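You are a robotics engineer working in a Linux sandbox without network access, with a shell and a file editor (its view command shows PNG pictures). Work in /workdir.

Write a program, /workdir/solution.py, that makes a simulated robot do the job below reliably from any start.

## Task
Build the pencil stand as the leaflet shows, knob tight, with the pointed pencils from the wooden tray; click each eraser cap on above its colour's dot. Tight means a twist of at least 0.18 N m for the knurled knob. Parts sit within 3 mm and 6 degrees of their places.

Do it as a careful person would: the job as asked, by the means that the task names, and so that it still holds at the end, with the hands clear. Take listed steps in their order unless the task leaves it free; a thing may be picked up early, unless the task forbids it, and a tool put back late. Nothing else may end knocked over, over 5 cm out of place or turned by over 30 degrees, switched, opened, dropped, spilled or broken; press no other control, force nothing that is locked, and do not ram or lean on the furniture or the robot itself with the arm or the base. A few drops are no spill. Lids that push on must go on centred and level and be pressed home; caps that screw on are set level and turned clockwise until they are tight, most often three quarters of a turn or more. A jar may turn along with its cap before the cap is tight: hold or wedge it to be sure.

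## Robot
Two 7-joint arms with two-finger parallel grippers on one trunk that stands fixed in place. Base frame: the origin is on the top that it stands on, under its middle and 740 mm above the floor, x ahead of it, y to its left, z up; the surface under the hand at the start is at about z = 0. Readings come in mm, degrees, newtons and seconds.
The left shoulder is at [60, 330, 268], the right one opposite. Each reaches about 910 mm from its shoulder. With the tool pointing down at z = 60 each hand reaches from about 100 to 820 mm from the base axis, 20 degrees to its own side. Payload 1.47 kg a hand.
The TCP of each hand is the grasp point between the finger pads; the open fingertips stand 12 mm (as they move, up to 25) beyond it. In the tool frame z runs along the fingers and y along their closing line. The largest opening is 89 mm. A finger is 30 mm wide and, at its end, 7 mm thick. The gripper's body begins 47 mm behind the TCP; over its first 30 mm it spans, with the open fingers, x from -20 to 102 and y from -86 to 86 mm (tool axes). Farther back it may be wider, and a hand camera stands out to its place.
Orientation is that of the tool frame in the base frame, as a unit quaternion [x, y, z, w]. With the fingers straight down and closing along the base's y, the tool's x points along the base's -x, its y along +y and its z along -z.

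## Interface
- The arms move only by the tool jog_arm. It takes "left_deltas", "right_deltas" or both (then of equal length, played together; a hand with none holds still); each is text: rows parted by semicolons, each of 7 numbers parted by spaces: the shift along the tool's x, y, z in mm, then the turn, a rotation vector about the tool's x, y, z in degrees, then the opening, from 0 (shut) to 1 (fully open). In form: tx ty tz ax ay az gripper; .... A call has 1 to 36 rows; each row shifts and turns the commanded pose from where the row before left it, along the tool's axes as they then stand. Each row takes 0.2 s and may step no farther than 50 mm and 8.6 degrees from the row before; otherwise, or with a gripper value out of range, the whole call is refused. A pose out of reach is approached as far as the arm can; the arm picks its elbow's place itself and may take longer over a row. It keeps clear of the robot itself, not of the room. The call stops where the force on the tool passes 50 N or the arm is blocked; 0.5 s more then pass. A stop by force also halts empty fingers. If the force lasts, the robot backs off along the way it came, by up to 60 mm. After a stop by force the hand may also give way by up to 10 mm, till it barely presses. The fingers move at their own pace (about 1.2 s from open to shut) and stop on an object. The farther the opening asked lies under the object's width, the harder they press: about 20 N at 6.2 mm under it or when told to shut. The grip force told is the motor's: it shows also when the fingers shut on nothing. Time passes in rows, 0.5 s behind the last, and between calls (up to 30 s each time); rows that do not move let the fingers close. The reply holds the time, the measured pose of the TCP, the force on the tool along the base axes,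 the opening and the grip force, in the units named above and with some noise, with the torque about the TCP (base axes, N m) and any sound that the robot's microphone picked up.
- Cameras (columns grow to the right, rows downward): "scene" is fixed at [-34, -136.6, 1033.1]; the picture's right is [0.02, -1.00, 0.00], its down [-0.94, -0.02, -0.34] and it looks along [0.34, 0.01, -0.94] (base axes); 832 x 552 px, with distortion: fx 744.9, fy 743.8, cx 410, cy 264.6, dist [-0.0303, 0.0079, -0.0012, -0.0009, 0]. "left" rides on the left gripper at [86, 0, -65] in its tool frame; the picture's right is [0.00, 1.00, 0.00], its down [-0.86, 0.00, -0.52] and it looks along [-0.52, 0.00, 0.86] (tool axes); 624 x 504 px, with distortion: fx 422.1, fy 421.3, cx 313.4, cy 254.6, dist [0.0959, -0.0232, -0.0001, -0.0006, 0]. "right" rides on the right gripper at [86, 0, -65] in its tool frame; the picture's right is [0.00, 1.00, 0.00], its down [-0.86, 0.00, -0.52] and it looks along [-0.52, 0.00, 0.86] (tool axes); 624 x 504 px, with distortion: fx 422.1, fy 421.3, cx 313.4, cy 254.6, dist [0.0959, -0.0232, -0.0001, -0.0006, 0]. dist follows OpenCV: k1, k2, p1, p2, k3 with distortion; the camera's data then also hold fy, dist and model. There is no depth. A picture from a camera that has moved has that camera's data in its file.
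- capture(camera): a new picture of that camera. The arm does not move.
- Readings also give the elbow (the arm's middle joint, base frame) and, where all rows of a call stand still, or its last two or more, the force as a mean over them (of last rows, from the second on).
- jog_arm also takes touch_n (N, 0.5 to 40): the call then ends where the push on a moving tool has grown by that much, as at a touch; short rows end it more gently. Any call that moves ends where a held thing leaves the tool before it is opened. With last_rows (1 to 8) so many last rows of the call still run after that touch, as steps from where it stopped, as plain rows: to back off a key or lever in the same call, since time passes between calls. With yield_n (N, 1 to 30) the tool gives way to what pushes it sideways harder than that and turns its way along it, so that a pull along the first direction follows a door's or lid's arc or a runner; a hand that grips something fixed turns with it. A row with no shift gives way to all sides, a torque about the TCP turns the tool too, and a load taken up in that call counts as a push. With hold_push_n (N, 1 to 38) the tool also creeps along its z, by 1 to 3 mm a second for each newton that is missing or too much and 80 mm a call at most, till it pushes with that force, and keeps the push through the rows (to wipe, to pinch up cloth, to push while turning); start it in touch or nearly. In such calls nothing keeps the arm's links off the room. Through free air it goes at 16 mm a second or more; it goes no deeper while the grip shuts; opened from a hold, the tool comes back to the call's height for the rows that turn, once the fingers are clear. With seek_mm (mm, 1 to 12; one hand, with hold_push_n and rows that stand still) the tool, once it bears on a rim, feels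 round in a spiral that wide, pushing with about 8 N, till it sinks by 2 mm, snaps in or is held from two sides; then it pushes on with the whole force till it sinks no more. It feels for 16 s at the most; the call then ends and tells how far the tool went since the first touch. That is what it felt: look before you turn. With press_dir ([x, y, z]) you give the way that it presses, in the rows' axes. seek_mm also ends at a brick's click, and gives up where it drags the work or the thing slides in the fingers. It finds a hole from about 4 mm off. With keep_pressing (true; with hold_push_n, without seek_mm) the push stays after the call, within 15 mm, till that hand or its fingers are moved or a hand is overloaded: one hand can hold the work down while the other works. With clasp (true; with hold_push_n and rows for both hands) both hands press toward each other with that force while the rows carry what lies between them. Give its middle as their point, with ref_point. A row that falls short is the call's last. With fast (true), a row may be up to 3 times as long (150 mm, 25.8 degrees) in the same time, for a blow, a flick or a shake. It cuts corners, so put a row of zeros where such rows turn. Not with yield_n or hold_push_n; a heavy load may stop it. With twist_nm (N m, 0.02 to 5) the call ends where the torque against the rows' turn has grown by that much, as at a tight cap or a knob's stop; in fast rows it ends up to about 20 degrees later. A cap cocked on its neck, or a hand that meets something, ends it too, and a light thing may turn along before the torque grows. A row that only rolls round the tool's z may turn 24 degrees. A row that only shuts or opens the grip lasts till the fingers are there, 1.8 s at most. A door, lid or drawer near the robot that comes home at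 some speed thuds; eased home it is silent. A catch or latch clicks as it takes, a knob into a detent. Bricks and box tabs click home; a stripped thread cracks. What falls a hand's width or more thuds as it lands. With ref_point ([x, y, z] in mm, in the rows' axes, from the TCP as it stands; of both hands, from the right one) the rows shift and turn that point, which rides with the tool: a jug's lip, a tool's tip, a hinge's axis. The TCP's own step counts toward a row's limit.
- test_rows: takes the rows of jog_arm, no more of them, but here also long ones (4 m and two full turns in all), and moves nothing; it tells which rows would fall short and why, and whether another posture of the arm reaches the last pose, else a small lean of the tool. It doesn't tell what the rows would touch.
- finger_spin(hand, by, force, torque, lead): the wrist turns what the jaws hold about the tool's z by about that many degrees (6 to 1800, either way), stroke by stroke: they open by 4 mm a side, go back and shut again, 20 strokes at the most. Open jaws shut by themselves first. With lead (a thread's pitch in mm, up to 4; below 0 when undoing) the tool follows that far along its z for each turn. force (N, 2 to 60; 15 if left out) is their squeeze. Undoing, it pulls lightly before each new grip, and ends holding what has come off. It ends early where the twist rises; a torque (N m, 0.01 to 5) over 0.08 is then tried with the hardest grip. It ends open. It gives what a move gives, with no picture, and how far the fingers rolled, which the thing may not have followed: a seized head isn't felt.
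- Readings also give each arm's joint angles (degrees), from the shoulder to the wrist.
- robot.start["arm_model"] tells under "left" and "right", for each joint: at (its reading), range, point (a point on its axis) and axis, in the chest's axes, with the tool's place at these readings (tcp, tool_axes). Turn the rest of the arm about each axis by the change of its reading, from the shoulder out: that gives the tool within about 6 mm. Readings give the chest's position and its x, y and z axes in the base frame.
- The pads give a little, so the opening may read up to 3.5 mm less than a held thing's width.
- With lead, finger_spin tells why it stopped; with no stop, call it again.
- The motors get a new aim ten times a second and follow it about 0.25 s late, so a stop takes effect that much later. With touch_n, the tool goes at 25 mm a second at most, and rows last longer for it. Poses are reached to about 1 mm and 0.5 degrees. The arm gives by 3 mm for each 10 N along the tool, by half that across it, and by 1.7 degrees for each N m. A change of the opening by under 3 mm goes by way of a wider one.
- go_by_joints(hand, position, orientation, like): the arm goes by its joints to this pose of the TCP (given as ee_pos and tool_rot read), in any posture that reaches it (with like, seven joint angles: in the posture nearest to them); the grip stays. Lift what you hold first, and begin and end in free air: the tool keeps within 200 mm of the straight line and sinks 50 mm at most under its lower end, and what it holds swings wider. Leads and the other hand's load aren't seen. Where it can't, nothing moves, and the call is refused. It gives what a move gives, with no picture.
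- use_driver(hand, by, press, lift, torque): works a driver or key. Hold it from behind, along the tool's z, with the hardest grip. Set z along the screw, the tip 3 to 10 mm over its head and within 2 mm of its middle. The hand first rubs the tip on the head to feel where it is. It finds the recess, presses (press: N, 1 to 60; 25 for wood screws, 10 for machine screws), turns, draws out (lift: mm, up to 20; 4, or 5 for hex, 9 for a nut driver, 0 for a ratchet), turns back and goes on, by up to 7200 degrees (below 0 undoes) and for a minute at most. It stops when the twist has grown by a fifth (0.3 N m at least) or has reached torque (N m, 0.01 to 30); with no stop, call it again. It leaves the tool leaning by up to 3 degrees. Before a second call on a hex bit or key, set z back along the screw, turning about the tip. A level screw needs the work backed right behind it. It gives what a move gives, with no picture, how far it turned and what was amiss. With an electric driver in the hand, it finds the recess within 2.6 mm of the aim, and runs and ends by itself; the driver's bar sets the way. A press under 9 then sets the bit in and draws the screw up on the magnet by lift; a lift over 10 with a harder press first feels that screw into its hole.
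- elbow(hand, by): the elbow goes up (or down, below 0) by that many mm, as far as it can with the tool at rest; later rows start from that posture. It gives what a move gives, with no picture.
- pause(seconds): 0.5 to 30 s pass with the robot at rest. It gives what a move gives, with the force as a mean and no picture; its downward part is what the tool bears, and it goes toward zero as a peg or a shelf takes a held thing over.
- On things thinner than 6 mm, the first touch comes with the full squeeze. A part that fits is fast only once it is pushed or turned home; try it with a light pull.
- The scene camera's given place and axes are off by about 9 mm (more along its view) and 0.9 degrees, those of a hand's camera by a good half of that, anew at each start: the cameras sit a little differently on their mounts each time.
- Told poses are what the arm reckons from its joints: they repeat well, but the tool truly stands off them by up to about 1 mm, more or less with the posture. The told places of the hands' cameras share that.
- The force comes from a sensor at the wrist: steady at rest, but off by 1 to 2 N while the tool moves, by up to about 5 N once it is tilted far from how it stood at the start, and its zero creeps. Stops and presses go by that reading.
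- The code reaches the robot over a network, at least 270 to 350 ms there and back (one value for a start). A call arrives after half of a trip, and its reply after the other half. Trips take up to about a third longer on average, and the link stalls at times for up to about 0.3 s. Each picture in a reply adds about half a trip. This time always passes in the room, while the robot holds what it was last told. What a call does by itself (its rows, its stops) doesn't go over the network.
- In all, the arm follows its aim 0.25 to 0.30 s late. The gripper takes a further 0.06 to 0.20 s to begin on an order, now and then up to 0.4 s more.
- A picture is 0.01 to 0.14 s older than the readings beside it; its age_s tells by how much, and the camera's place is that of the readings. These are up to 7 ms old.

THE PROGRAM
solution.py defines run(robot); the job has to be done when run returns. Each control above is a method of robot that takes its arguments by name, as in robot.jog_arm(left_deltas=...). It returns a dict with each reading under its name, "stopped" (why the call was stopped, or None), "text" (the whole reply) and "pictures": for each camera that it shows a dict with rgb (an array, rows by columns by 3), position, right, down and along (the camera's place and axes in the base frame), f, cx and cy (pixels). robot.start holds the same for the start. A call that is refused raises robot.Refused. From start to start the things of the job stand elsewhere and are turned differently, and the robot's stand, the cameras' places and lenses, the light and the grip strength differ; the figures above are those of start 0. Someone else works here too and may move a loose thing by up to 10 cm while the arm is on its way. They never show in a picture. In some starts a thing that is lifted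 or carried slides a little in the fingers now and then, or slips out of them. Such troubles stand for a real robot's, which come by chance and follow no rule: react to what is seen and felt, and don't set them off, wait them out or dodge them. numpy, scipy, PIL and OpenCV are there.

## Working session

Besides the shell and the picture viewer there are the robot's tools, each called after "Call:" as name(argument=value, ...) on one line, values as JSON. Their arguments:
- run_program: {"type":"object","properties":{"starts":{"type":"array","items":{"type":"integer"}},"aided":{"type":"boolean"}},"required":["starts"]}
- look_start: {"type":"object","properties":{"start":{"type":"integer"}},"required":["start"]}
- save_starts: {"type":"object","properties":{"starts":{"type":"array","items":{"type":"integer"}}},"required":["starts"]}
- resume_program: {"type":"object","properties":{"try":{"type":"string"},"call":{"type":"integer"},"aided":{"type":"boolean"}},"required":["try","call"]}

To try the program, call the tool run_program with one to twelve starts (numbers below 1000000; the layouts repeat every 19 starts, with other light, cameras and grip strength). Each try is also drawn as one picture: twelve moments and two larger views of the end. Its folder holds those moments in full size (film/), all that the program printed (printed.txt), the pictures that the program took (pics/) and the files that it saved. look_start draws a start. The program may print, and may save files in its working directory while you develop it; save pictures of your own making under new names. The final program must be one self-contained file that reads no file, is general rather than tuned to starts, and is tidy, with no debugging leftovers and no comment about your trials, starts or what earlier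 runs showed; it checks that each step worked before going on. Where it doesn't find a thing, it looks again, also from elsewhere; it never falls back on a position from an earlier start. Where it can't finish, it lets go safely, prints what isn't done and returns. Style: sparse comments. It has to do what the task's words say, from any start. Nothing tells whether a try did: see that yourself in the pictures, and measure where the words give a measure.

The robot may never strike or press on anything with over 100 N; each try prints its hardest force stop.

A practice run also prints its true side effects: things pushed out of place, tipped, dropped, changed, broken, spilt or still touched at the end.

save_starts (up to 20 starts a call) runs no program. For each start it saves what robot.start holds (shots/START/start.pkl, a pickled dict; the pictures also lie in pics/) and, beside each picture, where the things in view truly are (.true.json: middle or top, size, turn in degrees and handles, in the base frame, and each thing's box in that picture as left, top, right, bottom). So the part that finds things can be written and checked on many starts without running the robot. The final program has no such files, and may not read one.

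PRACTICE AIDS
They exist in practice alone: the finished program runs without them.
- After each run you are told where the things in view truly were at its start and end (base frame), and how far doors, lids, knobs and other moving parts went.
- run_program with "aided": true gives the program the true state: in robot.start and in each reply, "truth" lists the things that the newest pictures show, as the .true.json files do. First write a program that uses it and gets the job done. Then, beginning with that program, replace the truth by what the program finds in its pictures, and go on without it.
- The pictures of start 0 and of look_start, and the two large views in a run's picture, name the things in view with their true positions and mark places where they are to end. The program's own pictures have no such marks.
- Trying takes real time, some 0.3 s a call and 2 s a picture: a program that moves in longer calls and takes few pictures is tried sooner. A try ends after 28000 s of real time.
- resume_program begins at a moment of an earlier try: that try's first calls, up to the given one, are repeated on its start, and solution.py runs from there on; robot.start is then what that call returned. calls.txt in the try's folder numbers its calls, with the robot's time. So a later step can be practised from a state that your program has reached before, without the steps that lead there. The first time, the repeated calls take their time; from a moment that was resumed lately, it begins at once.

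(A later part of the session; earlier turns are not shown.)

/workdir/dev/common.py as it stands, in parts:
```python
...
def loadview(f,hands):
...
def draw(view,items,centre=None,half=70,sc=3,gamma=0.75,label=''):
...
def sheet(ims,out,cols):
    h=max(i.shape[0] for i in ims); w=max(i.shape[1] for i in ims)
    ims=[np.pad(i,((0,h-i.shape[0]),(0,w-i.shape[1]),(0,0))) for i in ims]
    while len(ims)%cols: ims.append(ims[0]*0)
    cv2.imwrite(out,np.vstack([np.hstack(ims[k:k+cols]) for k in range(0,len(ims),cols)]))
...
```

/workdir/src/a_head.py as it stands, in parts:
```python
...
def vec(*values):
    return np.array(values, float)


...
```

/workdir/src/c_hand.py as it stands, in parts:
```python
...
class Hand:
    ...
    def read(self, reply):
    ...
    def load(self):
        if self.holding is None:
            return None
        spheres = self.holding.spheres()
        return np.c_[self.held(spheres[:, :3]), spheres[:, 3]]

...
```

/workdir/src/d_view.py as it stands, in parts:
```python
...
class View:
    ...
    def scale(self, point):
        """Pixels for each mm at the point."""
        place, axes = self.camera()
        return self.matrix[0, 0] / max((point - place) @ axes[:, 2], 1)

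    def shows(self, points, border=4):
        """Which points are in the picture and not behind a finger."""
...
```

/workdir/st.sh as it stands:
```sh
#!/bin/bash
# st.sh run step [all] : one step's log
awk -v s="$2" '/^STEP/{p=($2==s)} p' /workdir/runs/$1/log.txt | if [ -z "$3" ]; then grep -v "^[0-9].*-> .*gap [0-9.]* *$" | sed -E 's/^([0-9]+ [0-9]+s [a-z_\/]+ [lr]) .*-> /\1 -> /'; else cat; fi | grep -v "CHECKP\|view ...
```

```bash
cd /workdir && cat src/d_view.py src/e_parts.py
```

```text
# ---------------------------------------------------------------- seeing

# The ranges of hue, saturation and brightness, the last relative to the table's.
TONES = {"red": (-9, 10, 0.62, 2, 0.3, 9), "orange": (11, 36, 0.74, 2, 0.35, 9), "green": (100, 165, 0.42, 2, 0.12, 9),
         "blue": (196, 240, 0.36, 2, 0.2, 9), "purple": (255, 305, 0.3, 2, 0.15, 9), "pink": (-42, 3, 0.24, 0.76, 0.45, 9),
         "brass": (22, 58, 0.55, 2, 0.06, 9), "yellow": (33, 54, 0.68, 2, 0.45, 9), "black": (0, 360, -1, 0.52, -1, 0.5),
         "beech": (25, 38, 0.35, 0.72, 0.55, 9), "walnut": (11, 28, 0.22, 0.82, 0.12, 1.1),
         "white": (20, 44, 0.075, 0.25, 0.45, 9)}
MOUNT_SPREAD = vec(6, 6, 8, 1, 1, 1, 0.6)
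COLOURS = ("red", "orange", "green", "blue", "purple", "pink")


class View:
    """A picture with its camera model; the hand's mount correction applies."""

    def __init__(self, picture, hand):
        self.hand, self.rgb, self.gap = hand, picture["rgb"], hand.gap
        self.told_axes = np.array([picture["right"], picture["down"], picture["along"]], float).T
        self.tool = Pose(hand.now.p, self.told_axes @ CAMERA_AXES.T)
        self.told_place = self.tool(CAMERA_PLACE)
        self.matrix = np.array([[picture["f"], 0, picture["cx"]],
                                [0, picture.get("fy", picture["f"]), picture["cy"]], [0, 0, 1]])
        self.dist = np.array(picture.get("dist", np.zeros(5)), float)
        self.size = np.array(self.rgb.shape[1::-1])

    def camera(self):
        mount = self.hand.mount
        return self.told_place + self.told_axes @ mount[:3] + UP * mount[6], self.told_axes @ turned(mount[3:6])

    def project(self, points):
        place, axes = self.camera()
        local = (points - place) @ axes
        x, y = np.moveaxis(np.clip(local[..., :2] / np.maximum(local[..., 2:], 1), -1.5, 1.5), -1, 0)
        k1, k2, p1, p2, k3 = self.dist
        r = x * x + y * y
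        scale = 1 + r * (k1 + r * (k2 + r * k3))
        flat = [x * scale + 2 * p1 * x * y + p2 * (r + 2 * x * x), y * scale + p1 * (r + 2 * y * y) + 2 * p2 * x * y]
        return np.stack(flat, -1) * self.matrix.diagonal()[:2] + self.matrix[:2, 2]

    def on_level(self, pixels, z):
        place, axes = self.camera()
        flat = cv2.undistortPoints(np.array(pixels, float).reshape(-1, 1, 2), self.matrix, self.dist)[:, 0]
        rays = np.c_[flat, np.ones(len(flat))] @ axes.T
        return place + rays * ((z - place[2]) / np.minimum(rays[:, 2:], -1e-3))

    def scale(self, point):
        """Pixels for each mm at the point."""
        place, axes = self.camera()
        return self.matrix[0, 0] / max((point - place) @ axes[:, 2], 1)

    def shows(self, points, border=4):
        """Which points are in the picture and not behind a finger."""
        pixels = self.project(points)
        shown = ((pixels > border) & (pixels < self.size - 1 - border)).all(-1)
        eye, ends = self.tool.inverse()(self.camera()[0]), self.tool.inverse()(points)
        end, half = fingertip(self.gap), self.gap / 2
        for side in (-1, 1):
            shown &= ~crosses_box(eye, ends, vec(0, side * (half + 3.5), end - 20), vec(16.5, 5, 21.5))
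            shown &= ~crosses_box(eye, ends, vec(0, side * (half + 9), end - 45), vec(17, 8, 35))
        return shown

    @lru_cache(6)
    def smooth(self):
        return cv2.GaussianBlur(self.rgb.astype(np.float32), (0, 0), 0.9)

    @lru_cache(6)
    def hsv(self):
        """Hue, saturation and brightness, with the table as neutral grey of brightness 1."""
        pixels = cv2.blur(self.smooth(), (5, 5))[::3, ::3].reshape(-1, 3)
        pixels = pixels[(pixels.min(1) > 45) & (pixels.max(1) < 215)]
        casts = np.log(pixels[:, [0, 2]] / pixels[:, 1:2])
        counts, edges, _ = np.histogram2d(*casts.T, bins=44, range=[[-0.22, 0.22]] * 2)
        peak = edges[list(np.unravel_index(cv2.GaussianBlur(counts, (0, 0), 1.2).argmax(), counts.shape))]
        grey = pixels[np.linalg.norm(casts - peak - 0.005, axis=1) < 0.035]
        table = np.median(grey, 0) if len(grey) > 300 else vec(110, 106, 100)
        return cv2.split(cv2.cvtColor((self.smooth() / table).astype(np.float32), cv2.COLOR_RGB2HSV))

    @lru_cache(40)
    def mask(self, tone):
        """Where the tone shows, with the glare on brass and lacquer and the shade on white."""
        hue, saturation, value = self.hsv()
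        first, last, pale, vivid, dark, bright = TONES[tone]
        mask = ((hue - first) % 360 <= last - first) & (saturation > pale) & (saturation < vivid) & (value > dark) & (value < bright)
        if tone == "brass":
            mask |= (np.abs(hue - 55) < 20) & (saturation > 0.1) & (self.smooth()[..., 0] > 235)
        if tone == "white":
            mask |= (np.abs(hue - 42) < 16) & (np.abs(saturation - 0.19) < 0.07) & (value > 0.15) & (value < 0.5)
        if tone == "yellow":
            mask |= (np.abs(hue - 44.5) < 9.5) & (saturation > 0.5) & (value > 1.3)
        return mask

    def level(self, z, step):
        """A grid of places at height z, and the pixel that shows each."""
        corners = self.on_level(vec(0, 0, 1, 0, 1, 1, 0, 1).reshape(4, 2) * self.size, z)[:, :2]
        eye = self.camera()[0][:2]
        low, high = np.maximum(corners.min(0), eye - 480), np.minimum(corners.max(0), eye + 480)
        ranges = [np.arange(a, max(a, b) + step, step, dtype=np.float32) for a, b in zip(low, high)]
        places = np.stack(np.meshgrid(*ranges, np.float32(z)), -1)[:, :, 0]
        pixels = [np.where(self.shows(rows)[..., None], self.project(rows), -9) for rows in np.array_split(places, 32)]
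        return places, np.concatenate(pixels, dtype=np.float32)

    def from_above(self, tone, pixels):
        return cv2.remap(self.mask(tone).astype(np.float32), pixels, None, cv2.INTER_LINEAR)

    def blobs(self, mask, z, least, most):
        """Where the patches of the mask lie at height z whose area in square mm is in the range."""
        _, _, stats, centres = cv2.connectedComponentsWithStats(mask.astype(np.uint8))
        large = np.flatnonzero(stats[1:, 4] >= 12) + 1
        if not len(large):
            return []
        return [p for p, area in zip(self.on_level(centres[large], z), stats[large, 4])
                if least < area / self.scale(p) ** 2 < most]

    @lru_cache(6)
    def grain(self):
        """The direction of the edge at each pixel, as a complex number of twice its angle; near 0 where none is."""
        slope = cv2.Sobel(self.smooth(), -1, 1, 0) / 8 + 1j * cv2.Sobel(self.smooth(), -1, 0, 1) / 8
        return ((slope ** 2).sum(2) / ((np.abs(slope) ** 2).sum(2) + 25)).astype(np.complex64)

    def at(self, layer, pixels):
        columns, rows = np.moveaxis(np.clip(np.round(pixels).astype(int), 0, self.size - 1), -1, 0)
        return layer[rows, columns]

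    def edges(self, pixels, normals, reach):
        """How far along each normal the best edge lies, and how strong it is."""
        steps = np.arange(-reach - 1, reach + 1.01, 0.25)
        grid = (pixels[:, None] + normals[:, None] * steps[:, None]).astype(np.float32)
        profile = cv2.remap(self.smooth(), grid[..., 0], grid[..., 1], cv2.INTER_LINEAR, borderMode=cv2.BORDER_REPLICATE)
        slope = np.linalg.norm(profile[:, 8:] - profile[:, :-8], axis=2)
        steps = steps[4:-4]
        peaks = np.zeros(slope.shape, bool)
        peaks[:, 1:-1] = (slope[:, 1:-1] >= slope[:, :-2]) & (slope[:, 1:-1] > slope[:, 2:])
        best = (np.minimum(slope, 45) * peaks * np.exp(-0.5 * (steps / reach) ** 2)).argmax(1)
        strength = (slope * peaks)[np.arange(len(best)), best]
        weights = np.maximum(slope - 0.75 * strength[:, None], 0) * (np.abs(steps - steps[best, None]) < 1.3)
        return (weights @ steps) / (weights.sum(1) + 1e-9), strength


def crosses_box(eye, ends, middle, half):
    way = ends - eye
    way = np.where(np.abs(way) < 1e-9, 1e-9, way)
    a, b = (middle - half - eye) / way, (middle + half - eye) / way
    enter, leave = np.minimum(a, b).max(-1), np.maximum(a, b).min(-1)
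    return (enter < leave) & (enter < 1) & (leave > 0)


def ring(radius, z, centre=(0, 0), count=32, first=0.0):
    return vec(centre[0], centre[1], z) + radius * towards(first + np.arange(count) * 360 / count)


def lathe(*profile):
    return np.vstack([ring(radius, z) for radius, z in profile])


def block(x, y, bottom, top):
    return np.array([(i * x, j * y, z) for z in (bottom, top) for i, j in ((1, 1), (-1, 1), (-1, -1), (1, -1))], float)


def inside(polygon, pixels, margin=0.0):
    edges = np.roll(polygon, -1, 0) - polygon
    normals = unit(np.c_[edges[:, 1], -edges[:, 0]])
    return (((pixels[:, None] - polygon) * normals).sum(2) < margin).all(1)


class Shape:
    """Convex solids, seen by their outline, and closed lines on faces that look upward."""

    def __init__(self, solids=(), lines=()):
        pieces = [*solids, *lines]
        self.vertices = np.vstack(pieces)
        groups = np.split(np.arange(len(self.vertices)), np.cumsum([len(piece) for piece in pieces])[:-1])
        self.solids, self.lines = groups[:len(solids)], groups[len(solids):]

    def hulls(self, pixels):
        return [group[cv2.convexHull(pixels[group].astype(np.float32), returnPoints=False)[:, 0]] for group in self.solids]

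    def marks(self, view, pose):
        """Points on the visible edges, as two vertices and a share, with their normals in the picture."""
        pixels = view.project(pose(self.vertices))
        hulls = self.hulls(pixels)
        eye = pose.inverse()(view.camera()[0])
        lines = [line for line in self.lines if eye[2] > self.vertices[line[0], 2] + 10]
        found = []
        for loop in hulls + lines:
            after = np.roll(loop, -1)
            edges = pixels[after] - pixels[loop]
            ends = np.cumsum(np.linalg.norm(edges, axis=1))
            spots = (np.arange(0, 1, 1 / np.clip(ends[-1] // 3, 12, 110)) + 0.003) % 1 * ends[-1]
            k = np.searchsorted(ends, spots)
            share = 1 - (ends[k] - spots) / (np.linalg.norm(edges[k], axis=1) + 1e-9)
            mark = np.c_[loop[k], after[k], share, unit(np.c_[edges[k, 1], -edges[k, 0]])]
            if any(loop is hull for hull in hulls):
                spots = pixels[loop[k]] + edges[k] * share[:, None]
                covered = [inside(pixels[hull], spots, 0.3) for hull in hulls if hull is not loop]
                mark = mark[~np.any(covered, 0)] if covered else mark
            found.append(mark)
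        marks = np.vstack(found) if found else np.zeros((0, 5))
        return marks[view.shows(pose(self.points(marks)))]

    def cover(self, view, pose, inset):
        """The pixels within the outline, kept that far from it; a negative inset gives those just outside."""
        pixels = view.project(pose(self.vertices))
        corner, pad = np.floor(pixels.min(0)) - 20, int(round(abs(inset) * view.scale(pose.p)))
        canvas = np.zeros((np.clip(np.ptp(pixels, axis=0), 0, 1500) + 42).astype(int)[::-1], np.uint8)
        for hull in self.hulls(pixels):
            cv2.fillConvexPoly(canvas, np.round(pixels[hull] - corner).astype(np.int32), 1)
        kernel = cv2.getStructuringElement(cv2.MORPH_ELLIPSE, (2 * pad + 1,) * 2)
        if inset < 0:
            near = cv2.dilate(canvas, kernel)
            canvas = cv2.dilate(near, kernel) - near
        else:
            canvas = cv2.erode(canvas, kernel)
        spots = np.argwhere(canvas)[:, ::-1] + corner
        return spots[((spots >= 0) & (spots < view.size)).all(1)]

    def points(self, marks):
        first, second = self.vertices[marks[:, 0].astype(int)], self.vertices[marks[:, 1].astype(int)]
        return first + (second - first) * marks[:, 2:3]


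def fit(views, shape, pose, spread, reaches=(4, 2.5, 2), frame=np.eye(3), mount=False, keep=None):
    """Moves the pose till the shape's edges lie on those of the pictures.

    The spread tells how far it may be off along and about the frame's axes, 0 for not at all. With mount, the
    camera's seat is fitted too. Gives the pose and the least share of edges that any picture confirms.
    """
    free = np.flatnonzero(spread)
    spread = np.r_[np.array(spread, float)[free], MOUNT_SPREAD if mount else ()]
    x = np.r_[np.zeros(len(free)), views[0].hand.mount if mount else ()]

    def placed(x):
        if mount:
            views[0].hand.mount = x[len(free):].copy()
        return pose.nudged((np.bincount(free, x[:len(free)], 6).reshape(2, 3) @ frame.T).ravel())

    def misses(x):
        now = placed(x)
        return [((view.project(now(points)) - pixels) * normals).sum(1) for view, points, pixels, normals, _ in seen]

    def residuals(x):
        miss = np.concatenate(misses(x))
        return np.r_[np.sign(miss) * np.sqrt(np.log1p((miss / (0.22 * reach)) ** 2)), x / spread]

    for reach in reaches:
        now, seen = placed(x), []
        for view in views:
            marks = shape.marks(view, now)
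            if keep:
                marks = marks[keep(view, now(shape.points(marks)))]
            if len(marks) >= 8:
                points, normals = shape.points(marks), marks[:, 3:]
                pixels = view.project(now(points))
                offsets, strength = view.edges(pixels, normals, reach)
                good = strength > 7
                seen.append((view, points[good], (pixels + normals * offsets[:, None])[good], normals[good], len(marks)))
        if not seen:
            return pose, 0.0
        x = least_squares(residuals, x, diff_step=None, max_nfev=25, xtol=1e-4, ftol=1e-5).x
    return placed(x), min((np.abs(miss) < 1.0).sum() / entry[-1] for miss, entry in zip(misses(x), seen))


def search(views, shape, poses, radius):
    """Tries the poses at every level shift within the radius; gives the score and the place of each, best first."""
    step = 2.0 / max(view.scale(poses[0].p) for view in views)
    shifts = grid(*[np.arange(-radius, radius + step, step)] * 2).T
    found = []
    for pose in poses:
        scores = []
        for view in views:
            marks = shape.marks(view, pose)
            if len(marks) >= 8:
                points = pose(shape.points(marks))
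                pixels = view.project(points)
                slopes = np.stack([view.project(points + way) - pixels for way in np.eye(3)[:2]])
                grain = view.at(view.grain(), pixels + np.tensordot(shifts, slopes, 1))
                scores.append((grain @ (marks[:, 3] - 1j * marks[:, 4]) ** 2).real / len(marks))
        if scores:
            score = np.mean(scores, 0)
            found.append((score.max(), Pose(pose.p + np.r_[shifts[score.argmax()], 0], pose.axes)))
    return sorted(found, key=lambda entry: -entry[0])


# ---------------------------------------------------------------- the kit

BASE_TOP, STUD_TOP, DOT_CIRCLE, HOLE_CIRCLE = 14.1, 124.0, 65.7, 44.2
SIXTHS = np.arange(6) * 60.0
DOTS = Shape(lines=[ring(7.65, BASE_TOP, DOT_CIRCLE * towards(a)) for a in SIXTHS])


def hexagon(across, z):
    return ring(across / np.sqrt(3), z, count=6, first=30)


def disc(plate, top, hole):
    holes = [ring(hole, plate, HOLE_CIRCLE * towards(a)) for a in SIXTHS]
    return Shape([lathe((56.2, 0), (56.2, plate)), lathe((17, plate), (17, top))], [*holes, hexagon(21.1, top)])


def tube(top):
    return Shape([lathe((15.3, 0), (15.3, top))], [ring(12.8, top)])


class Kind:
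    """A kind of part, whose frame stands under its middle.

    It looks the same after a turn by period (0 if round), is gripped where it is width wide, between the heights
    of band, and can lie tilted and rolled as falls lists.
    """

    def __init__(self, name, shape, tone, period, width, band, falls=(), leans=(0, -20, 20)):
        self.name, self.shape, self.tone = name, shape, tone
        self.period, self.width, self.band, self.falls, self.leans = period, width, band, falls, leans
        self.radius, self.height = np.hypot(*shape.vertices[:, :2].T).max(), shape.vertices[:, 2].max()

    def middle(self, pose):
        return pose(UP * self.height / 2)

    def spheres(self):
        if self.radius > 50:
            return np.c_[ring(45, 7, count=16), np.full(16, 11)]
        count = int(np.ceil(self.height / 2 / self.radius))
        return np.array([(0, 0, (k + 0.5) * self.height / count, 1.25 * self.radius) for k in range(count)])

    def rest(self, axes):
        """The pose in which it touches the table with its middle over the origin."""
        return Pose(at_height(-axes[:, 2] * self.height / 2, -(self.shape.vertices @ axes[2]).min()), axes)

    def rests(self, fallen):
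        step = 15 if self.radius < 17 else 5
        if not fallen:
            return [Pose.upright(np.zeros(3), yaw) for yaw in range(0, self.period or 1, step)]
        return [self.rest(turned(UP * way) @ turned(vec(0, tilt, 0)) @ turned(UP * roll))
                for tilt, roll in self.falls for way in range(0, 360, step)]


KNOB_SHAPE = Shape([lathe((15.6, 0), (15.6, 15.8)), lathe((3, 16), (3, 25))], [ring(2.6, 25), ring(14.8, 16)])
SIGN_SHAPE = Shape([lathe((9, 0), (9, 12.5)), block(18.8, 2.2, 13.3, 38.8)], [block(18.8, 2.2, 38.8, 38.8)[:4]])
CAP_SHAPE = Shape([np.vstack([lathe((6, 0), (6.3, 13.7)), ring(1, 0) * vec(6.4, 1.2, 0) + 26 * UP])])
SOCKET = Kind("socket disc", disc(13.7, 28, 8), "walnut", 60, 34, (16, 28), leans=(-35,))
SPACER = Kind("brass spacer", tube(26), "brass", 0, 30.6, (15, 26), [(90, 0)], (0, -25))
GUIDE = Kind("guide disc", disc(11.8, 26, 4.75), "beech", 60, 34, (14, 26))
COLLAR = Kind("top collar", tube(20), "black", 0, 30.6, (4, 20), [(90, 0)])
KNOB = Kind("knob", KNOB_SHAPE, "brass", 0, 31.5, (3, 16), [(90, 0), (144.5, 0)])
SIGN = Kind("sign", SIGN_SHAPE, "white", 180, 4.4, (17, 39), [(104.5, 90)])
CAPS = [Kind(f"{colour} cap", CAP_SHAPE, colour, 180, 12.5, (2.5, 14), [(90, 0), (90, 55), (90, 90), (90, 125), (109, 90)])
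        for colour in COLOURS]
PENCIL = Kind("pencil", Shape([lathe((0.3, 0), (3.85, 23), (3.85, 168), (3.4, 190))]), "yellow", 0, 7.4, (174, 190))
ERASER = Shape([lathe((3.1, -6), (3.1, 0))], [ring(3, 0)])
PARTS = [SOCKET, SPACER, GUIDE, COLLAR, KNOB, SIGN, *CAPS]
TRAY_TOP, TRAY_HALF, BOARD_HALF = 35.0, vec(75, 139.5, 17.5), vec(112, 18, 5)
TRAY = Shape([block(*TRAY_HALF[:2], 0, 35)], [block(*TRAY_HALF[:2] - 5, 35, 35)[:4]])
BOARD = Shape([block(*BOARD_HALF[:2], 0, 10)])


@lru_cache(None)
def patches(view):
    """For each kind, where its colour fills a patch of about its size."""
    (places, pixels), found = view.level(13.0, 2.0), {}
    for kind in PARTS:
        fill, radius = view.from_above(kind.tone, pixels), 10 if kind is SIGN else kind.radius
        sides = [int(side / 4) * 2 + 1 for side in (1.5 * radius, 2 * radius + 18, 2 * radius + 38)]
        inner, near, far = [cv2.boxFilter(fill, -1, (side, side), normalize=False) for side in sides]
        contrast = cv2.GaussianBlur(inner / sides[0] ** 2 - (far - near) / (sides[2] ** 2 - sides[1] ** 2), (0, 0), radius / 6)
        peaks = (contrast > 0.25) & (contrast == cv2.dilate(contrast, np.ones((sides[1],) * 2)))
        found[kind] = places[peaks].astype(float)
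    return found


def colouring(views, kind, pose):
    """How well the kind's colour fills its outline and ends there, from 0 to 1."""
    rates = []
    for view in views:
        inner, outer = [view.at(view.mask(kind.tone), kind.shape.cover(view, pose, inset)) for inset in (1.5, -3)]
        if len(inner) and len(outer):
            rates.append(min(inner.mean() / 0.5, 1) * (1 - 0.7 * outer.mean()))
    return np.mean(rates) if rates else 0.0


def match(views, kind, p, radius, levels, fallen):
    """The score and the pose of the part near p, standing or fallen on one of the levels."""
    poses = [Pose(at_height(p, z)) * rest for z in levels for rest in kind.rests(fallen)]
    for score, pose in search(views, kind.shape, poses, radius)[:1] if poses and views else ():
        faint = kind in (SIGN, COLLAR)
        return score * colouring(views, kind, pose) * (0.9 if fallen else 1) * (1.2 if faint else 1), pose
    return 0.0, None


def best_views(views, kind, p, most=3):
    outline = p + np.vstack([ring(min(kind.radius, 40), 0, count=6), vec(0, 0, kind.height - p[2])])
    return sorted((view for view in views if view.shows(outline).all()), key=lambda view: -view.scale(p))[:most]


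def find_board(views):
    for view in views:
        places, pixels = view.level(10.0, 2.0)
        wood = cv2.morphologyEx(np.uint8(view.from_above("beech", pixels) > 0.5), cv2.MORPH_CLOSE, np.ones((3, 3)))
        _, labels = cv2.connectedComponents(wood)
        for label in np.flatnonzero(np.bincount(labels.ravel())[1:] > 900) + 1:
            centre, sides, angle = cv2.minAreaRect(places[labels == label][:, :2].copy())
            if 140 < max(sides) < 245 and 28 < min(sides) < 52:
                pose = Pose.upright(at_height(centre, 0), angle + 90 * (sides[0] < sides[1]))
                near = [view for view in views if view.shows(pose.p)]
                for score, pose in search(near, BOARD, [pose], 240 - max(sides))[:1] if near else ():
                    if score > 0.45:
                        return fit(near, BOARD, pose, (3, 3, 0, 0, 0, 2))[0]
    return None


def find_pencils(view, z=TRAY_TOP):
    """The pencils that lie level at about height z, each as its pose and whether it is pointed."""
    places, pixels = view.level(z, 1.0)
    yellow = view.from_above("yellow", pixels)
    hue, saturation, _ = view.hsv()
    reddish = saturation * (np.abs(wrap(hue - 10)) < 21) * (saturation > 0.15)
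    lines = cv2.HoughLinesP(np.uint8(yellow > 0.5), 1, np.pi / 360, 70, minLineLength=100, maxLineGap=5)
    points, found, tried = places[yellow > 0.5].astype(float), [], []
    for a, b in [] if lines is None else places[lines[:, 0, 1::2], lines[:, 0, ::2]].astype(float):
        middle, way = (a + b) / 2, unit(b - a)
        if any(np.linalg.norm(np.cross(middle - p, along)) < 6 and np.linalg.norm(middle - p) < 90 for p, along in tried):
            continue
        for _ in range(3):
            near = points[(np.abs((points - middle) @ np.cross(UP, way)) < 6.5) & (np.abs((points - middle) @ way) < 70)]
            middle, way = near.mean(0), np.linalg.eigh(np.cov(near.T))[1][:, 2]
        tried.append((middle, way))
        steps = np.arange(-150, 150.1, 0.5)
        strip = middle + steps[:, None, None] * way + vec(-2, -1, 0, 1, 2)[:, None] * np.cross(UP, way)
        body = cv2.blur(view.at(view.mask("yellow"), view.project(strip)).mean(1), (1, 7)).ravel() > 0.3
        outside = steps[~body]
        ends = outside[outside < 0].max(initial=-999), outside[outside > 0].min(initial=999)
        if not 135 < ends[1] - ends[0] < 178 or not view.shows(middle + np.add(ends, (-21, 21))[:, None] * way).all():
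            continue
        red = view.at(reddish, view.project(strip[:, 1:4])).mean(1)
        wood = [np.interp(end + sign * np.arange(3, 11), steps, red).mean()
                - np.interp(end + sign * np.arange(16, 21), steps, red).mean() for end, sign in zip(ends, (-1, 1))]
        pointed = ends[1] - ends[0] < 156 and max(wood) > 0.1
        up = 1 if wood[0] > wood[1] else -1
        tip = middle + (np.mean(ends) - up * 95.5) * way
        found.append((Pose(tip, np.stack([UP, np.cross(up * way, UP), up * way], 1)), pointed, ends[1] - ends[0], wood))
    return found


def find_base(view):
    """The base's pose, its x axis through the blue dot, and each colour's bearing from that."""
    dots = [(p, colour) for colour in COLOURS for p in view.blobs(view.mask(colour), BASE_TOP, 90, 330)]
    best = None
    for a, _ in dots:
        for b, _ in dots:
            if abs(np.linalg.norm(b - a) - DOT_CIRCLE) > 6:
                continue
            middle = a + turned(UP * 60) @ (b - a)
            yaw = bearing(a - middle)
            places = middle + DOT_CIRCLE * towards(yaw + SIXTHS)
            hits = {colour: k for p, colour in dots for k in range(6) if np.linalg.norm(places[k] - p) < 8}
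            if len(set(hits.values())) == len(hits) >= 5 and (best is None or len(hits) > len(best[2])):
                best = middle, yaw, hits
    if best is None:
        return None
    middle, yaw, hits = best
    for colour in set(COLOURS) - set(hits):
        hits[colour] = (set(range(6)) - set(hits.values())).pop()
    pose = Pose.upright(at_height(middle, 0), yaw + 60 * hits["blue"])
    pose, support = fit([view], DOTS, pose, (10, 10, 10, 0, 0, 5))
    return (pose, {colour: 60.0 * (k - hits["blue"]) % 360 for colour, k in hits.items()}) if support > 0.45 else None


LEAFLET_WIDTH, LEAFLET_HEIGHT, LEAFLET_SLOPE = 423.0, 308.0, 57.0


def find_leaflet(views, base):
    """The pose of the lower edge of the leaflet, which stands behind the base."""
    rise = vec(np.cos(np.radians(LEAFLET_SLOPE)), 0, np.sin(np.radians(LEAFLET_SLOPE)))
    across, half = vec(0, 1, 0), LEAFLET_WIDTH / 2
    rim = [(y * across, rise) for y in np.linspace(10 - half, half - 10, 20)]
    rim += [(s * half * across + t * rise, -s * across) for s in (-1, 1) for t in np.linspace(15, 280, 10)]
    local = np.array([[p + 7 * inward, p - 7 * inward] for p, inward in rim])
    places, yaws = base.p + grid(np.arange(130, 330, 7), np.arange(-170, 110, 9), 0).T, np.arange(-18, 19, 2.0)
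    scores = np.zeros((len(yaws), len(places)))
    for view in views:
        for score, yaw in zip(scores, yaws) if np.linalg.norm(view.tool.p[:2] - places.mean(0)[:2]) < 450 else ():
            pixels = view.project(places[:, None, None] + local @ turned(UP * yaw).T)
            shown = ((pixels >= 0) & (pixels < view.size)).all((-1, -2))
            light = np.log(view.at(view.smooth()[..., 2], pixels) + 10)
            score += (np.clip(light[..., 0] - light[..., 1], -0.3, 0.3) * shown * (light[..., 0] > 4.3)).sum(1)
    turn, place = np.unravel_index(scores.argmax(), scores.shape)
    return Pose.upright(at_height(places[place], 0), yaws[turn]) if scores.max() > 5 else None
```

```bash
cd /workdir && cat tmp/sv2.py; cat dev/common.py | head -40; cat dev/rec.py; cat dev/full.py; cat sm.py; ./st.sh 026_start21 19 all >/dev/null; awk -v s=19 '/^STEP/{p=($2==s)} p' runs/026_start21/log.txt | grep "view [0-9]"; cat runs/026_start21/printed.txt | tail -30 | cut -c1-250
```

```text
exec(open('/workdir/dev/common.py').read())
d=sys.argv[1]; p=vec(*map(float,sys.argv[2].split(','))); ims=[]
for n in sys.argv[3].split(','):
    v=loadview(glob.glob(f'runs/{d}/v_{int(n):03d}_*')[0],{})
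    ims.append(draw(v,[],p,int(sys.argv[4]) if len(sys.argv)>4 else 50,2,0.75,f'{n} shows {v.shows(p)}'))
sheet(ims,'tmp/a.png',7)
import sys, pickle, glob, json, os, time
exec(''.join(open(f).read() for f in sorted(glob.glob('/workdir/src/[a-z]_*.py'))))
np.set_printoptions(precision=2,suppress=True,linewidth=200)
class FakeHand:
    def __init__(s,side): s.side=side; s.mount=np.zeros(7); s.load=None
def loadview(f,hands):
    d=pickle.load(open(f,'rb'))
    h=hands.setdefault(d['side'],FakeHand(d['side']))
    h.tcp,h.tool,h.gap=d['tcp'],d['tool'],d['gap']
    if 'new' not in d:
        p=d['pic']; h.tcp=np.array(p['position'])-np.array([p['right'],p['down'],p['along']]).T@CAMERA_AXES.T@CAMERA_PLACE
    if 'mount' in d and not getattr(h,'fixed',0): h.mount=np.r_[d['mount'],0][:7]
    h.now=Pose(h.tcp,h.tool); v=View(d['pic'],h); v.d=d; v.name=f
    return v
def draw(view,items,centre=None,half=70,sc=3,gamma=0.75,label=''):
    im=(255*(view.rgb[:,:,::-1]/255.)**gamma).astype(np.uint8)
    if centre is None: o=np.zeros(2); im=cv2.resize(im,None,fx=sc,fy=sc,interpolation=cv2.INTER_CUBIC)
    else:
        o=np.round(view.project(centre))-half
        im=cv2.getRectSubPix(im,(2*half+1,2*half+1),tuple(map(float,o+half))); im=cv2.resize(im,None,fx=sc,fy=sc,interpolation=cv2.INTER_CUBIC)
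    for sh,pose in items:
        m=sh.marks(view,pose)
        for u in view.project(pose(sh.points(m))):
            cv2.circle(im,tuple(int(v) for v in np.round(((u-o+.5)*sc-.5)*16)),16 if sc>1.5 else 8,(255,255,0),-1,cv2.LINE_AA,4)
    cv2.putText(im,label,(3,12),0,0.4,(0,255,255),1)
    return im
def sheet(ims,out,cols):
    h=max(i.shape[0] for i in ims); w=max(i.shape[1] for i in ims)
    ims=[np.pad(i,((0,h-i.shape[0]),(0,w-i.shape[1]),(0,0))) for i in ims]
    while len(ims)%cols: ims.append(ims[0]*0)
    cv2.imwrite(out,np.vstack([np.hstack(ims[k:k+cols]) for k in range(0,len(ims),cols)]))
def note(*a): print('  #',*[round(float(v),2) if isinstance(v,(float,np.floating)) else v for v in a])

import pickle, traceback, time, os
COUNT=[0]; TAG=['']; LOG=open('log.txt','w'); CALLS=[0]; LAST={}
np.set_printoptions(precision=2,suppress=True,linewidth=200,legacy='1.25')
def log(*a): print(*a,file=LOG,flush=True)
def _caller():
    return [f.name for f in traceback.extract_stack()[:-2] if f.filename.endswith('solution.py') and f.name not in ('run','_look','call','jog','reach','_run') and f.name[0]!='<']
def _look(h):
    h.rest()
    r=h.robot.capture(camera=h.side)
    COUNT[0]+=1
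    tag=TAG[0] or (_caller() or ['x'])[-1]
    held=getattr(h,'held',None)
    pickle.dump(dict(pic=r['pictures'][h.side],side=h.side,tcp=h.now.p,tool=h.now.axes,gap=h.gap,q=h.q,mount=h.mount,truth=r.get('truth'),call=CALLS[0],new=1,held=held and (held.p,held.axes)),open('v_%03d_%s.pkl'%(COUNT[0],tag),'wb'))
    log('   view',COUNT[0],tag,'call',CALLS[0]); LAST['truth']=r.get('truth')
    v=View(r['pictures'][h.side],h); v.number=COUNT[0]
    return v
Hand.look=_look
class Done(BaseException): pass
class Logged:
    def __init__(s,r,replay=None,upto=10**9):
        s._r=r; s.tape=None; s.upto=upto; s.out=open('rec.pkl','wb')
        s.Refused=r.Refused if r else type('Refused',(Exception,),{})
        if replay: s.tape=open(replay+'/rec.pkl','rb'); s.start=pickle.load(s.tape)
        else: s.start=r.start
        pickle.dump(s.start,s.out)
    def __getattr__(s,name):
        def call(**k):
            side=k.get('hand') or k.get('camera') or ('left' if 'left_deltas' in k else 'right' if 'right_deltas' in k else LAST.get('side','left')); LAST['side']=side
            short={a:(np.round(v,1).tolist() if isinstance(v,list) else v if not a.endswith('deltas') else '%dx[%s]'%(v.count(';')+1,' '.join('%g'%round(float(x),2) for x in v.split(';')[0].split()))) for a,v in k.items() if a not in('hand','orientation')}
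            if s.tape and CALLS[0]<s.upto:
                try: n,r=pickle.load(s.tape)
                except EOFError: raise Done()
                if n!=name: log('REPLAY MISMATCH',CALLS[0],n,name); print('REPLAY MISMATCH',CALLS[0],n,name); raise Done()
            elif s._r is None: raise Done()
            else:
                try: r=getattr(s._r,name)(**k)
                except s.Refused as e: r=str(e)
            pickle.dump((name,r),s.out); s.out.flush()
            if isinstance(r,str): log('REFUSED',name,side,short,r); raise s.Refused(r)
            CALLS[0]+=1
            if name not in ('capture','test_rows') and not (name=='pause' and 'rest' in _caller()):
                extra=(r.get('stopped') or '').replace('the force on the tool changed by as much as was asked','TOUCH').split('; the commanded pose')[0]
                for l in r['text'].split('\n'):
                    if not l.startswith(('time_s','left_','right_','chest','stopped')) and 'joints allow' not in l: extra+=' | '+l
                log(CALLS[0],'%.0fs'%r['time_s'],'/'.join(_caller()[-2:]),side[0],*([short['position'],np.round(short.get('like',[])).astype(int).tolist()] if name=='go_by_joints' else [(name if name!='jog_arm' else '')+str(short).replace("'",'').replace('left_deltas: ','').replace('right_deltas: ','')]),'->',np.round(r[side+'_ee_pos'],1).tolist(),'F',r[side+'_wrist_force'],'Tz',r[side+'_wrist_torque'][2],'gap',r[side+'_finger_gap'],extra)
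            return r
        return call
def note(*a): log('  #',*[round(float(v),2) if isinstance(v,(float,np.floating)) else v for v in a])
class _P(pickle.Pickler):
    def persistent_id(s,o):
        if isinstance(o,Logged): return ('robot',)
        if isinstance(o,Kind): return ('kind',o.name)
        if isinstance(o,type) and globals().get(o.__name__) is o: return ('class',o.__name__)
def checkpoint(job,name):
    job.calls=CALLS[0]
    with open('cp_%s.pkl'%name,'wb') as f: _P(f).dump(job)
    log('CHECKPOINT',name,CALLS[0])
def restore(robot,path):
    class U(pickle.Unpickler):
        def persistent_load(s,i):
            return robot if i[0]=='robot' else globals()[i[1]] if i[0]=='class' else [k for k in PARTS+[PENCIL] if k.name==i[1]][0]
    job=U(open(path,'rb')).load()
    for h in job.hands: h.__dict__.setdefault('trail',[])
    if not hasattr(job,'traces'): job.traces={k:p.p for k,p in job.places.items()}; job.spots=grid(np.arange(0, 771, 35), np.arange(-805, 850, 35), 13).T; job.seen=np.zeros(len(job.spots)); job.room.put_box('wall', Pose((job.base.p[0] + 668, 0, 0)), vec(200, 2000, 2000))
    CALLS[0]=getattr(job,'calls',280); return job
def truth(tag,kind,pose,hand=None):
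    word={'knob':'knob','sign':'sign','pencil':'pointed'}.get(kind.name,'cap' if kind in CAPS else kind.name)
    c=[t for t in LAST.get('truth') or [] if word in t['name']]
    if c:
        m=kind.middle(pose); t=min(c,key=lambda t:np.linalg.norm(t['centre']-m)); d=t['centre']-m
        log('   TRUE',tag,kind.name,t['centre'],'yaw',t['yaw'],'tilt',t['tilt'],'err',np.round(d,1),*(['tool',np.round(d@hand.now.axes,1),'SLIP' if np.linalg.norm(d)>2 else ''] if hand else []))

def run(robot):
    robot=Logged(robot); t0=time.time()
    try:
        job=restore(robot,RESUME) if RESUME else Builder(robot)
        for n,(name,step,*args) in enumerate(job.steps()):
            if n<getattr(job,'done',0): continue
            log('STEP',n,name,'real %.0f cpu %.0f'%(time.time()-t0,time.process_time()))
            step(*args); job.done=n+1; checkpoint(job,str(n+1))
            if n+1==STOP: break
        job.withdraw()
        log('FINISHED real %.0f cpu %.0f'%(time.time()-t0,time.process_time()))
    except Exception:
        traceback.print_exc(file=LOG); print("FAILED", traceback.format_exc().splitlines()[-1])
# sm.py run-glob : one line of events for each run
import sys,glob,re
for d in sorted(glob.glob('/workdir/runs/'+sys.argv[1]),key=lambda d:(d.split('/')[-1][:3],int(d.split('start')[-1]))):
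    try: L=open(d+'/log.txt').read().split('\n')
    except OSError: print(d,'no log'); continue
    out=[]; step=None; ev=[]; n={}
    def flush():
        extra=[f'{k}x{v}' for k,v in n.items() if v>{'lowered':1,'sunk':2,'gripped':1,'check':1,'inspect':1,'survey':0 if step!='0' else 99,'top':1 if int(step)<14 else 1}[k]]
        if ev or extra: out.append(f'[{step}: '+' '.join(ev+extra)+']')
    for l in L:
        m=re.match(r'STEP (\d+)',l)
        if m:
            if step is not None: flush()
            step=m[1]; ev=[]; n={}; continue
        for k,w in (('lowered','# lowered'),('sunk','# sunk'),('gripped','# gripped'),('check','# check'),('inspect','# sight .* 1 0'),('survey','view \\d+ survey'),('top','# top')):
            if re.search(w,l): n[k]=n.get(k,0)+1
        if 'SLIP' in l and ('purple' in l or 'pink' in l or 'pencil' in l and 'tilt 90' in l): continue
        for w in ('DROPPED','PUT DOWN','REFUSED','SLIP','meet','thud','crack','blocked','passed 50','short'):
            if w in l and not l.startswith(('  File','    ')): ev.append(w.replace(' ','_'))
        if re.search('# plan.*(Clearing|Notch|None)',l): ev.append('relay')
    if step is not None: flush()
    last=[l for l in L if l.strip()][-1]
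    t=[m[1] for l in L for m in [re.match(r'\d+ (\d+)s',l)] if m][-1:]
    print(d.split('/')[-1],t,' '.join(out),'=>',last[:90] if last.startswith(('FINISHED','Trouble','Blocked','__')) or 'Error' in last or 'Trouble' in last else 'CUT at %s'%step)
   view 115 confirm call 589
   view 116 look_at call 594
   view 117 approach call 598
   view 118 look_at call 607
   view 119 look_at call 610
FAILED <run_path>.Trouble: no hand can take the pink cap
```

```bash
cd /workdir && python3 tmp/sv2.py 026_start21 436,420,12 116,117,118,119 110 && grep -n "pink\|strip" runs/026_start21/log.txt | head -20 | cut -c1-200; python3 - <<'E'
import pickle,glob
for n in (3,20,60,100,116,119):
    for f in glob.glob(f'/workdir/runs/026_start21/v_{n:03d}_*'):
        d=pickle.load(open(f,'rb'))
        for t in d['truth'] or []:
            if 'strip' in t['name'] or 'pink' in t['name']: print(n,{k:v for k,v in t.items() if k!='box'})
E
```

```text
61:  # spot pink cap 5 0.48 (array([437.18, 418.73,  23.  ]), 0.0)
797:STEP 19 pink cap real 1055 cpu 101
805:  # sight pink cap 1 0.59 (array([435.65, 419.87,  10.  ]), 0.0)
806:  # refined pink cap [436.09 420.65  23.34] 90.3 0.0 0.9
807:   TRUE  pink cap [318.0, 149.0, 210.0] yaw -90.0 tilt 1 err [-118.1 -271.7  186.7]
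812:  # sight pink cap 2 0.68 (array([435.97, 419.71,  10.  ]), 0.0)
813:  # refined pink cap [435.83 419.89  23.03] 92.0 0.0 0.81
814:   TRUE  pink cap [318.0, 149.0, 210.0] yaw -90.0 tilt 1 err [-117.8 -270.9  187. ]
824:  # sight pink cap 1 0.0 (array([421.83, 427.23,   0.  ]), 0.0)
825:  # spot pink cap 1 0.9 (array([454.07, 408.33,   6.18]), 109.0)
828:  # sight pink cap 1 0.73 (array([441.05, 412.08,  10.42]), 109.0)
829:  # refined pink cap [453.27 408.76   6.01] 74.67 109.0 0.86
830:   TRUE  pink cap [318.0, 149.0, 210.0] yaw -90.0 tilt 1 err [-135.3 -259.8  204. ]
846:<run_path>.Trouble: no hand can take the pink cap
```

View /workdir/tmp/a.png

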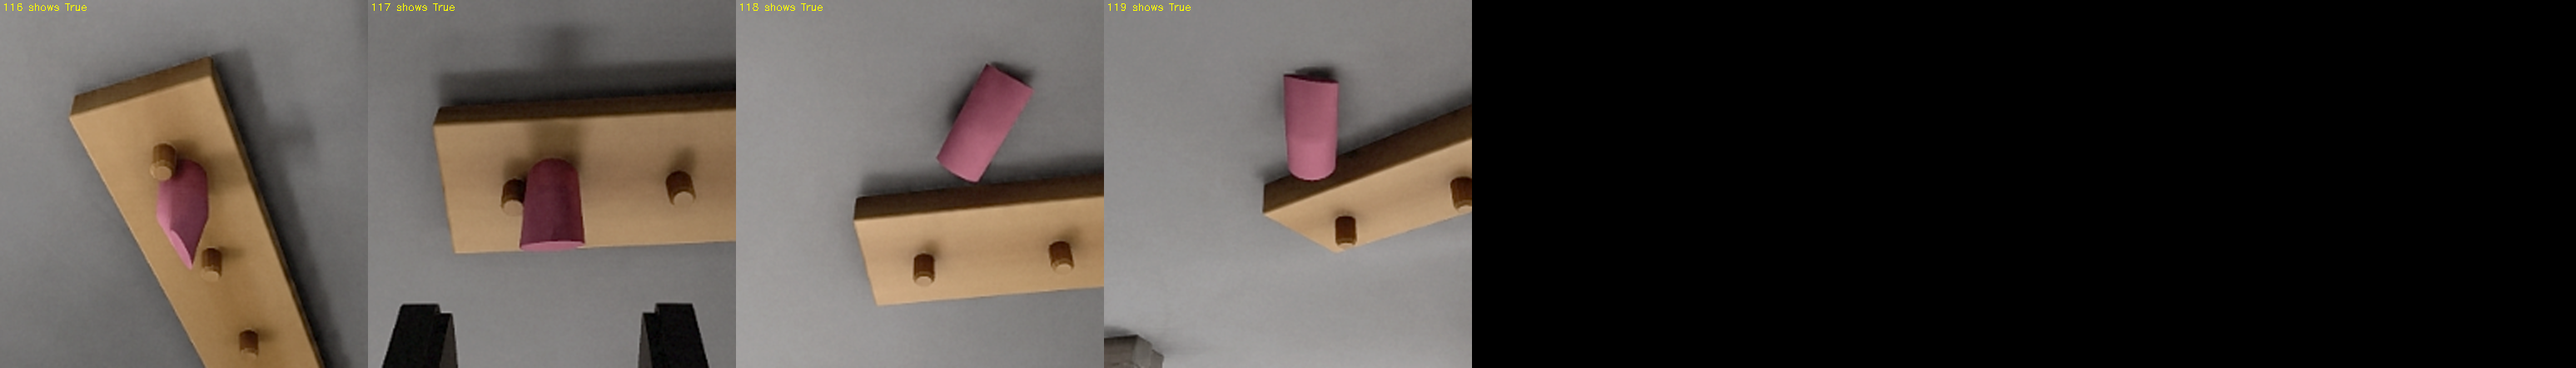

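```bash
cd /workdir && cat > tmp/when.py <<'E'
exec(open('/workdir/dev/common.py').read())
d=sys.argv[1]; p=vec(*map(float,sys.argv[2].split(','))); ims=[]
for f in sorted(glob.glob(f'runs/{d}/v_*')):
    v=loadview(f,{})
    if v.shows(p) and v.scale(p)>float(sys.argv[4] if len(sys.argv)>4 else 0.9):
        h=int(float(sys.argv[3])*v.scale(p))
        im=draw(v,[],p,h,150/h,0.75,os.path.basename(f)[2:14]); ims.append(cv2.resize(im,(300,300)))
print(len(ims)); sheet(ims[:28],'tmp/a.png',7)
E
python3 tmp/when.py 026_start21 436,410,12 45; grep -n "^STEP\|view [0-9]* approach" runs/026_start21/log.txt | tail -14
```

```text
10
501:   view 76 approach call 383
542:STEP 14 red cap real 867 cpu 90
557:   view 82 approach call 425
586:STEP 15 orange cap real 897 cpu 92
599:   view 88 approach call 452
628:STEP 16 green cap real 926 cpu 94
642:   view 94 approach call 480
671:STEP 17 blue cap real 956 cpu 95
687:   view 101 approach call 511
720:   view 104 approach call 536
749:STEP 18 purple cap real 1021 cpu 99
768:   view 111 approach call 570
797:STEP 19 pink cap real 1055 cpu 101
811:   view 117 approach call 598
```

View /workdir/tmp/a.png

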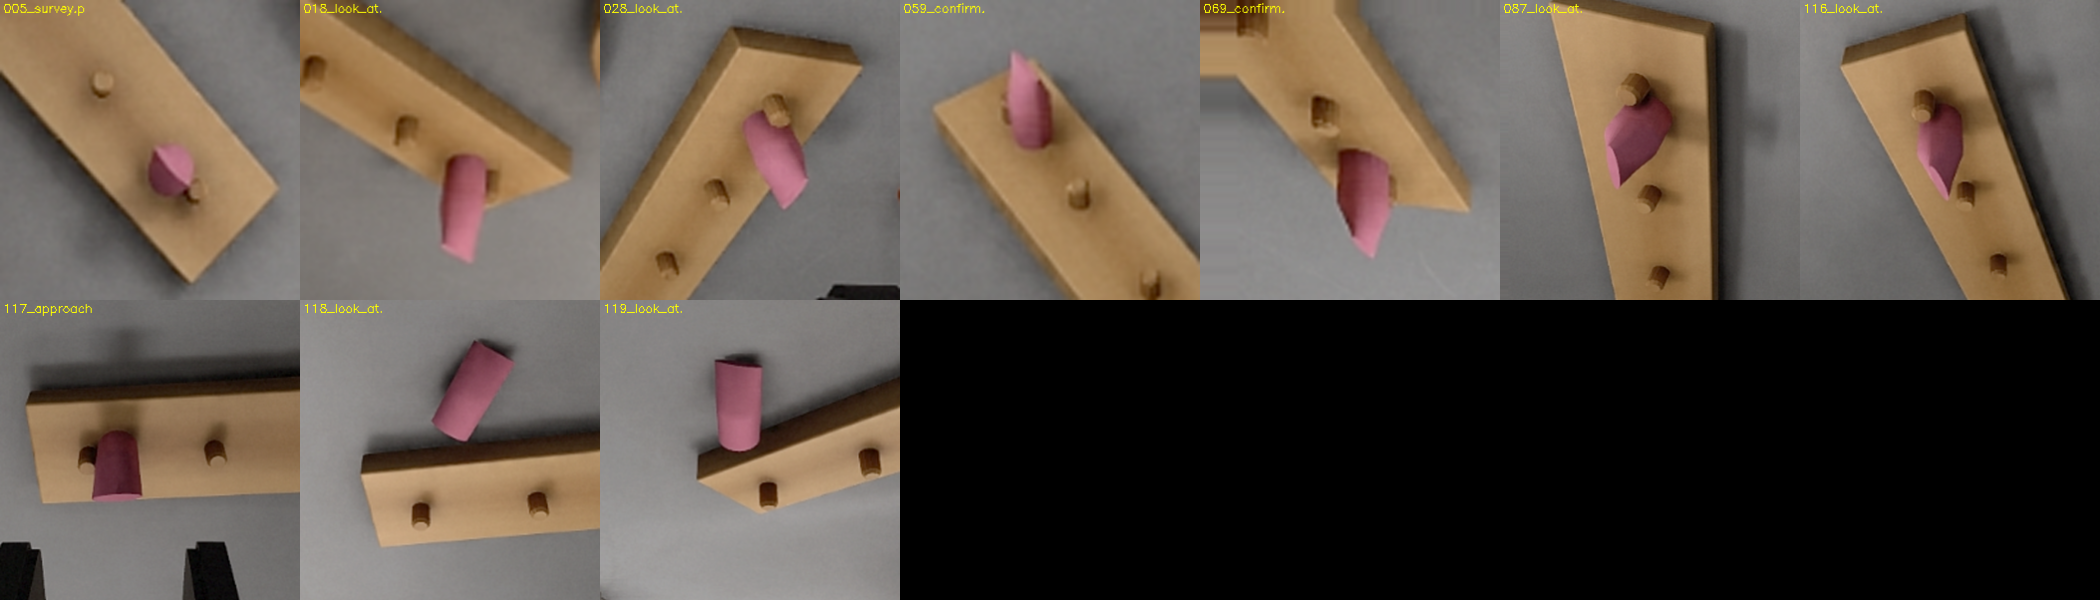

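```bash
cd /workdir && cat tmp/ed.py; cat tmp/reach.py; cat tmp/pl.py
```

```text
def sub(f,a,b,n=1):
    f='/workdir/src/'+f if '/' not in f else f
    s=open(f).read(); assert s.count(a)>=1,(f,a); assert n!=1 or s.count(a)==1,(f,a,s.count(a)); open(f,'w').write(s.replace(a,b))
def between(f,a,b,new):
    f='/workdir/src/'+f if '/' not in f else f
    s=open(f).read(); i=s.index(a); j=s.index(b,i+1) if b else len(s); open(f,'w').write(s[:i]+new+s[j:])
import os,sys,time,glob
os.chdir('/workdir/tmp')
exec(open('/workdir/solution.py').read())
def log(*a): pass
def note(*a): pass
rng=np.random.default_rng(int(sys.argv[1]))
mode=sys.argv[2]; N=int(sys.argv[3])
runs=[d for d in sorted(glob.glob('/workdir/runs/02[01]_start*')) if os.path.exists(d+'/cp_17.pkl')]
class Got(Exception): pass
def grab(self,kind,seat,insert): raise Got(kind,seat)
Builder.mount=grab
bad=0; kinds={}
for it in range(N):
    d=runs[rng.integers(len(runs))]
    step=int(rng.choice([1,2,3,4,5,6,14,15,16] if mode!='pencil' else [9,10,11,12,13]))
    job=restore(Logged.__new__(Logged),f'{d}/cp_{step}.pkl'); job.__class__=Builder
    name,fn,*args=job.steps()[step]
    try: fn(*args)
    except Got as e: kind,seat=e.args
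    p0=job.places[kind].p if kind in job.places else job.tray.p
    job.remove(kind)
    for _ in range(300):
        if mode=='moved':
            p=p0+rng.uniform(40,100)*towards(rng.uniform(0,360)); rests=kind.rests(False)
        else:
            s=rng.random(); p=p0*s+job.base.p*(1-s)+np.r_[rng.normal(0,70,2),0]
            rests=kind.rests(True) if kind.falls else kind.rests(False)
            if kind is PENCIL: rests=[kind.rest(turned(UP*rng.uniform(0,360))@turned(vec(0,-90,0)))]
        pose=Pose(at_height(p,0))*rests[rng.integers(len(rests))]
        pts=pose(kind.shape.vertices)*(1,1,0)+UP*2
        if kind is PENCIL: pts=pose(np.outer(np.linspace(0,190,20),UP))
        if p[0]>0 and job.room.distance(np.c_[pts,0*pts[:,0]],['unseen'],floor=0)>(3 if mode=='moved' else 0)+4*(kind is PENCIL): break
    job.put(kind,pose)
    t=time.time(); plan=job.plan(kind,pose,seat,job.hands); t=time.time()-t
    res=type(plan.seat).__name__ if plan else 'NONE'
    hand=plan.hand if plan else job.nearest(pose.p)
    try: job.viewpoint(hand,kind.middle(pose),260 if kind is PENCIL else 170+1.5*kind.radius,14 if kind is PENCIL else 42)
    except Blocked: res+=' NOVIEW'
    kinds[res]=kinds.get(res,0)+1
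    if 'NO' in res:
        m=kind.middle(pose); near=sorted((float(Room.distance(type('R',(),dict(cylinders={k:v for k,v in job.room.cylinders.items() if k==n},boxes={k:v for k,v in job.room.boxes.items() if k==n}))(),np.r_[m,0][None],floor=0)),n) for n in [*job.room.cylinders,*job.room.boxes] if n not in('unseen',kind.name,kind.name+' hub'))[:2]
        print(d[-12:],kind.name,m.round(),'tilt',round(float(pose.tilt)),'way',round(float(bearing(pose.axes[:,2]))),res,[(round(a),b) for a,b in near],round(t,1),flush=True)
print(mode,kinds)
import os,sys,time,glob
os.chdir('/workdir/tmp')
exec(open('/workdir/solution.py').read())
def log(*a): print(*a)
job=restore(Logged.__new__(Logged),'/workdir/runs/021_start22/cp_18.pkl')
job.__class__=Builder
d=pickle.load(open(sorted(glob.glob('/workdir/runs/023_start22/v_*'))[-1],'rb'))
h=job.left; h.q=d['q']; h.gap=d['gap']; h.holding=CAPS[4]; h.held=Pose(*d['held']); job.right.q=job.right.parking
job.remove(CAPS[4]); h.trail=list(np.array([[-45, -26, -3, 118, -1, 90, -3],[5, -37, -2, 133, -2, 89, -7],[55, -49, -1, 148, -2, 88, -11],[105, -60, 0, 163, -3, 88, -14],[125, -42, 0, 174, 1, 59, 5],[133, -14, 0, 158, -2, 71, -2]],float))
print(h.q,h.clearance(h.q[None],job.right.q,load=h.load()),h.chain.ease(h.q[None]))
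for hd in range(0,360,45):
    (q,),e,c=h.postures(Pose((426,74,89),tool_axes(hd,35)))
    if e[0]<0 or c[0]<0: continue
    t=time.time()
    print(hd,q.round(),e,c,[len(h.route(q,b) or []) for b in (18,10,4,-4,18,10)],round(time.time()-t,1))
```

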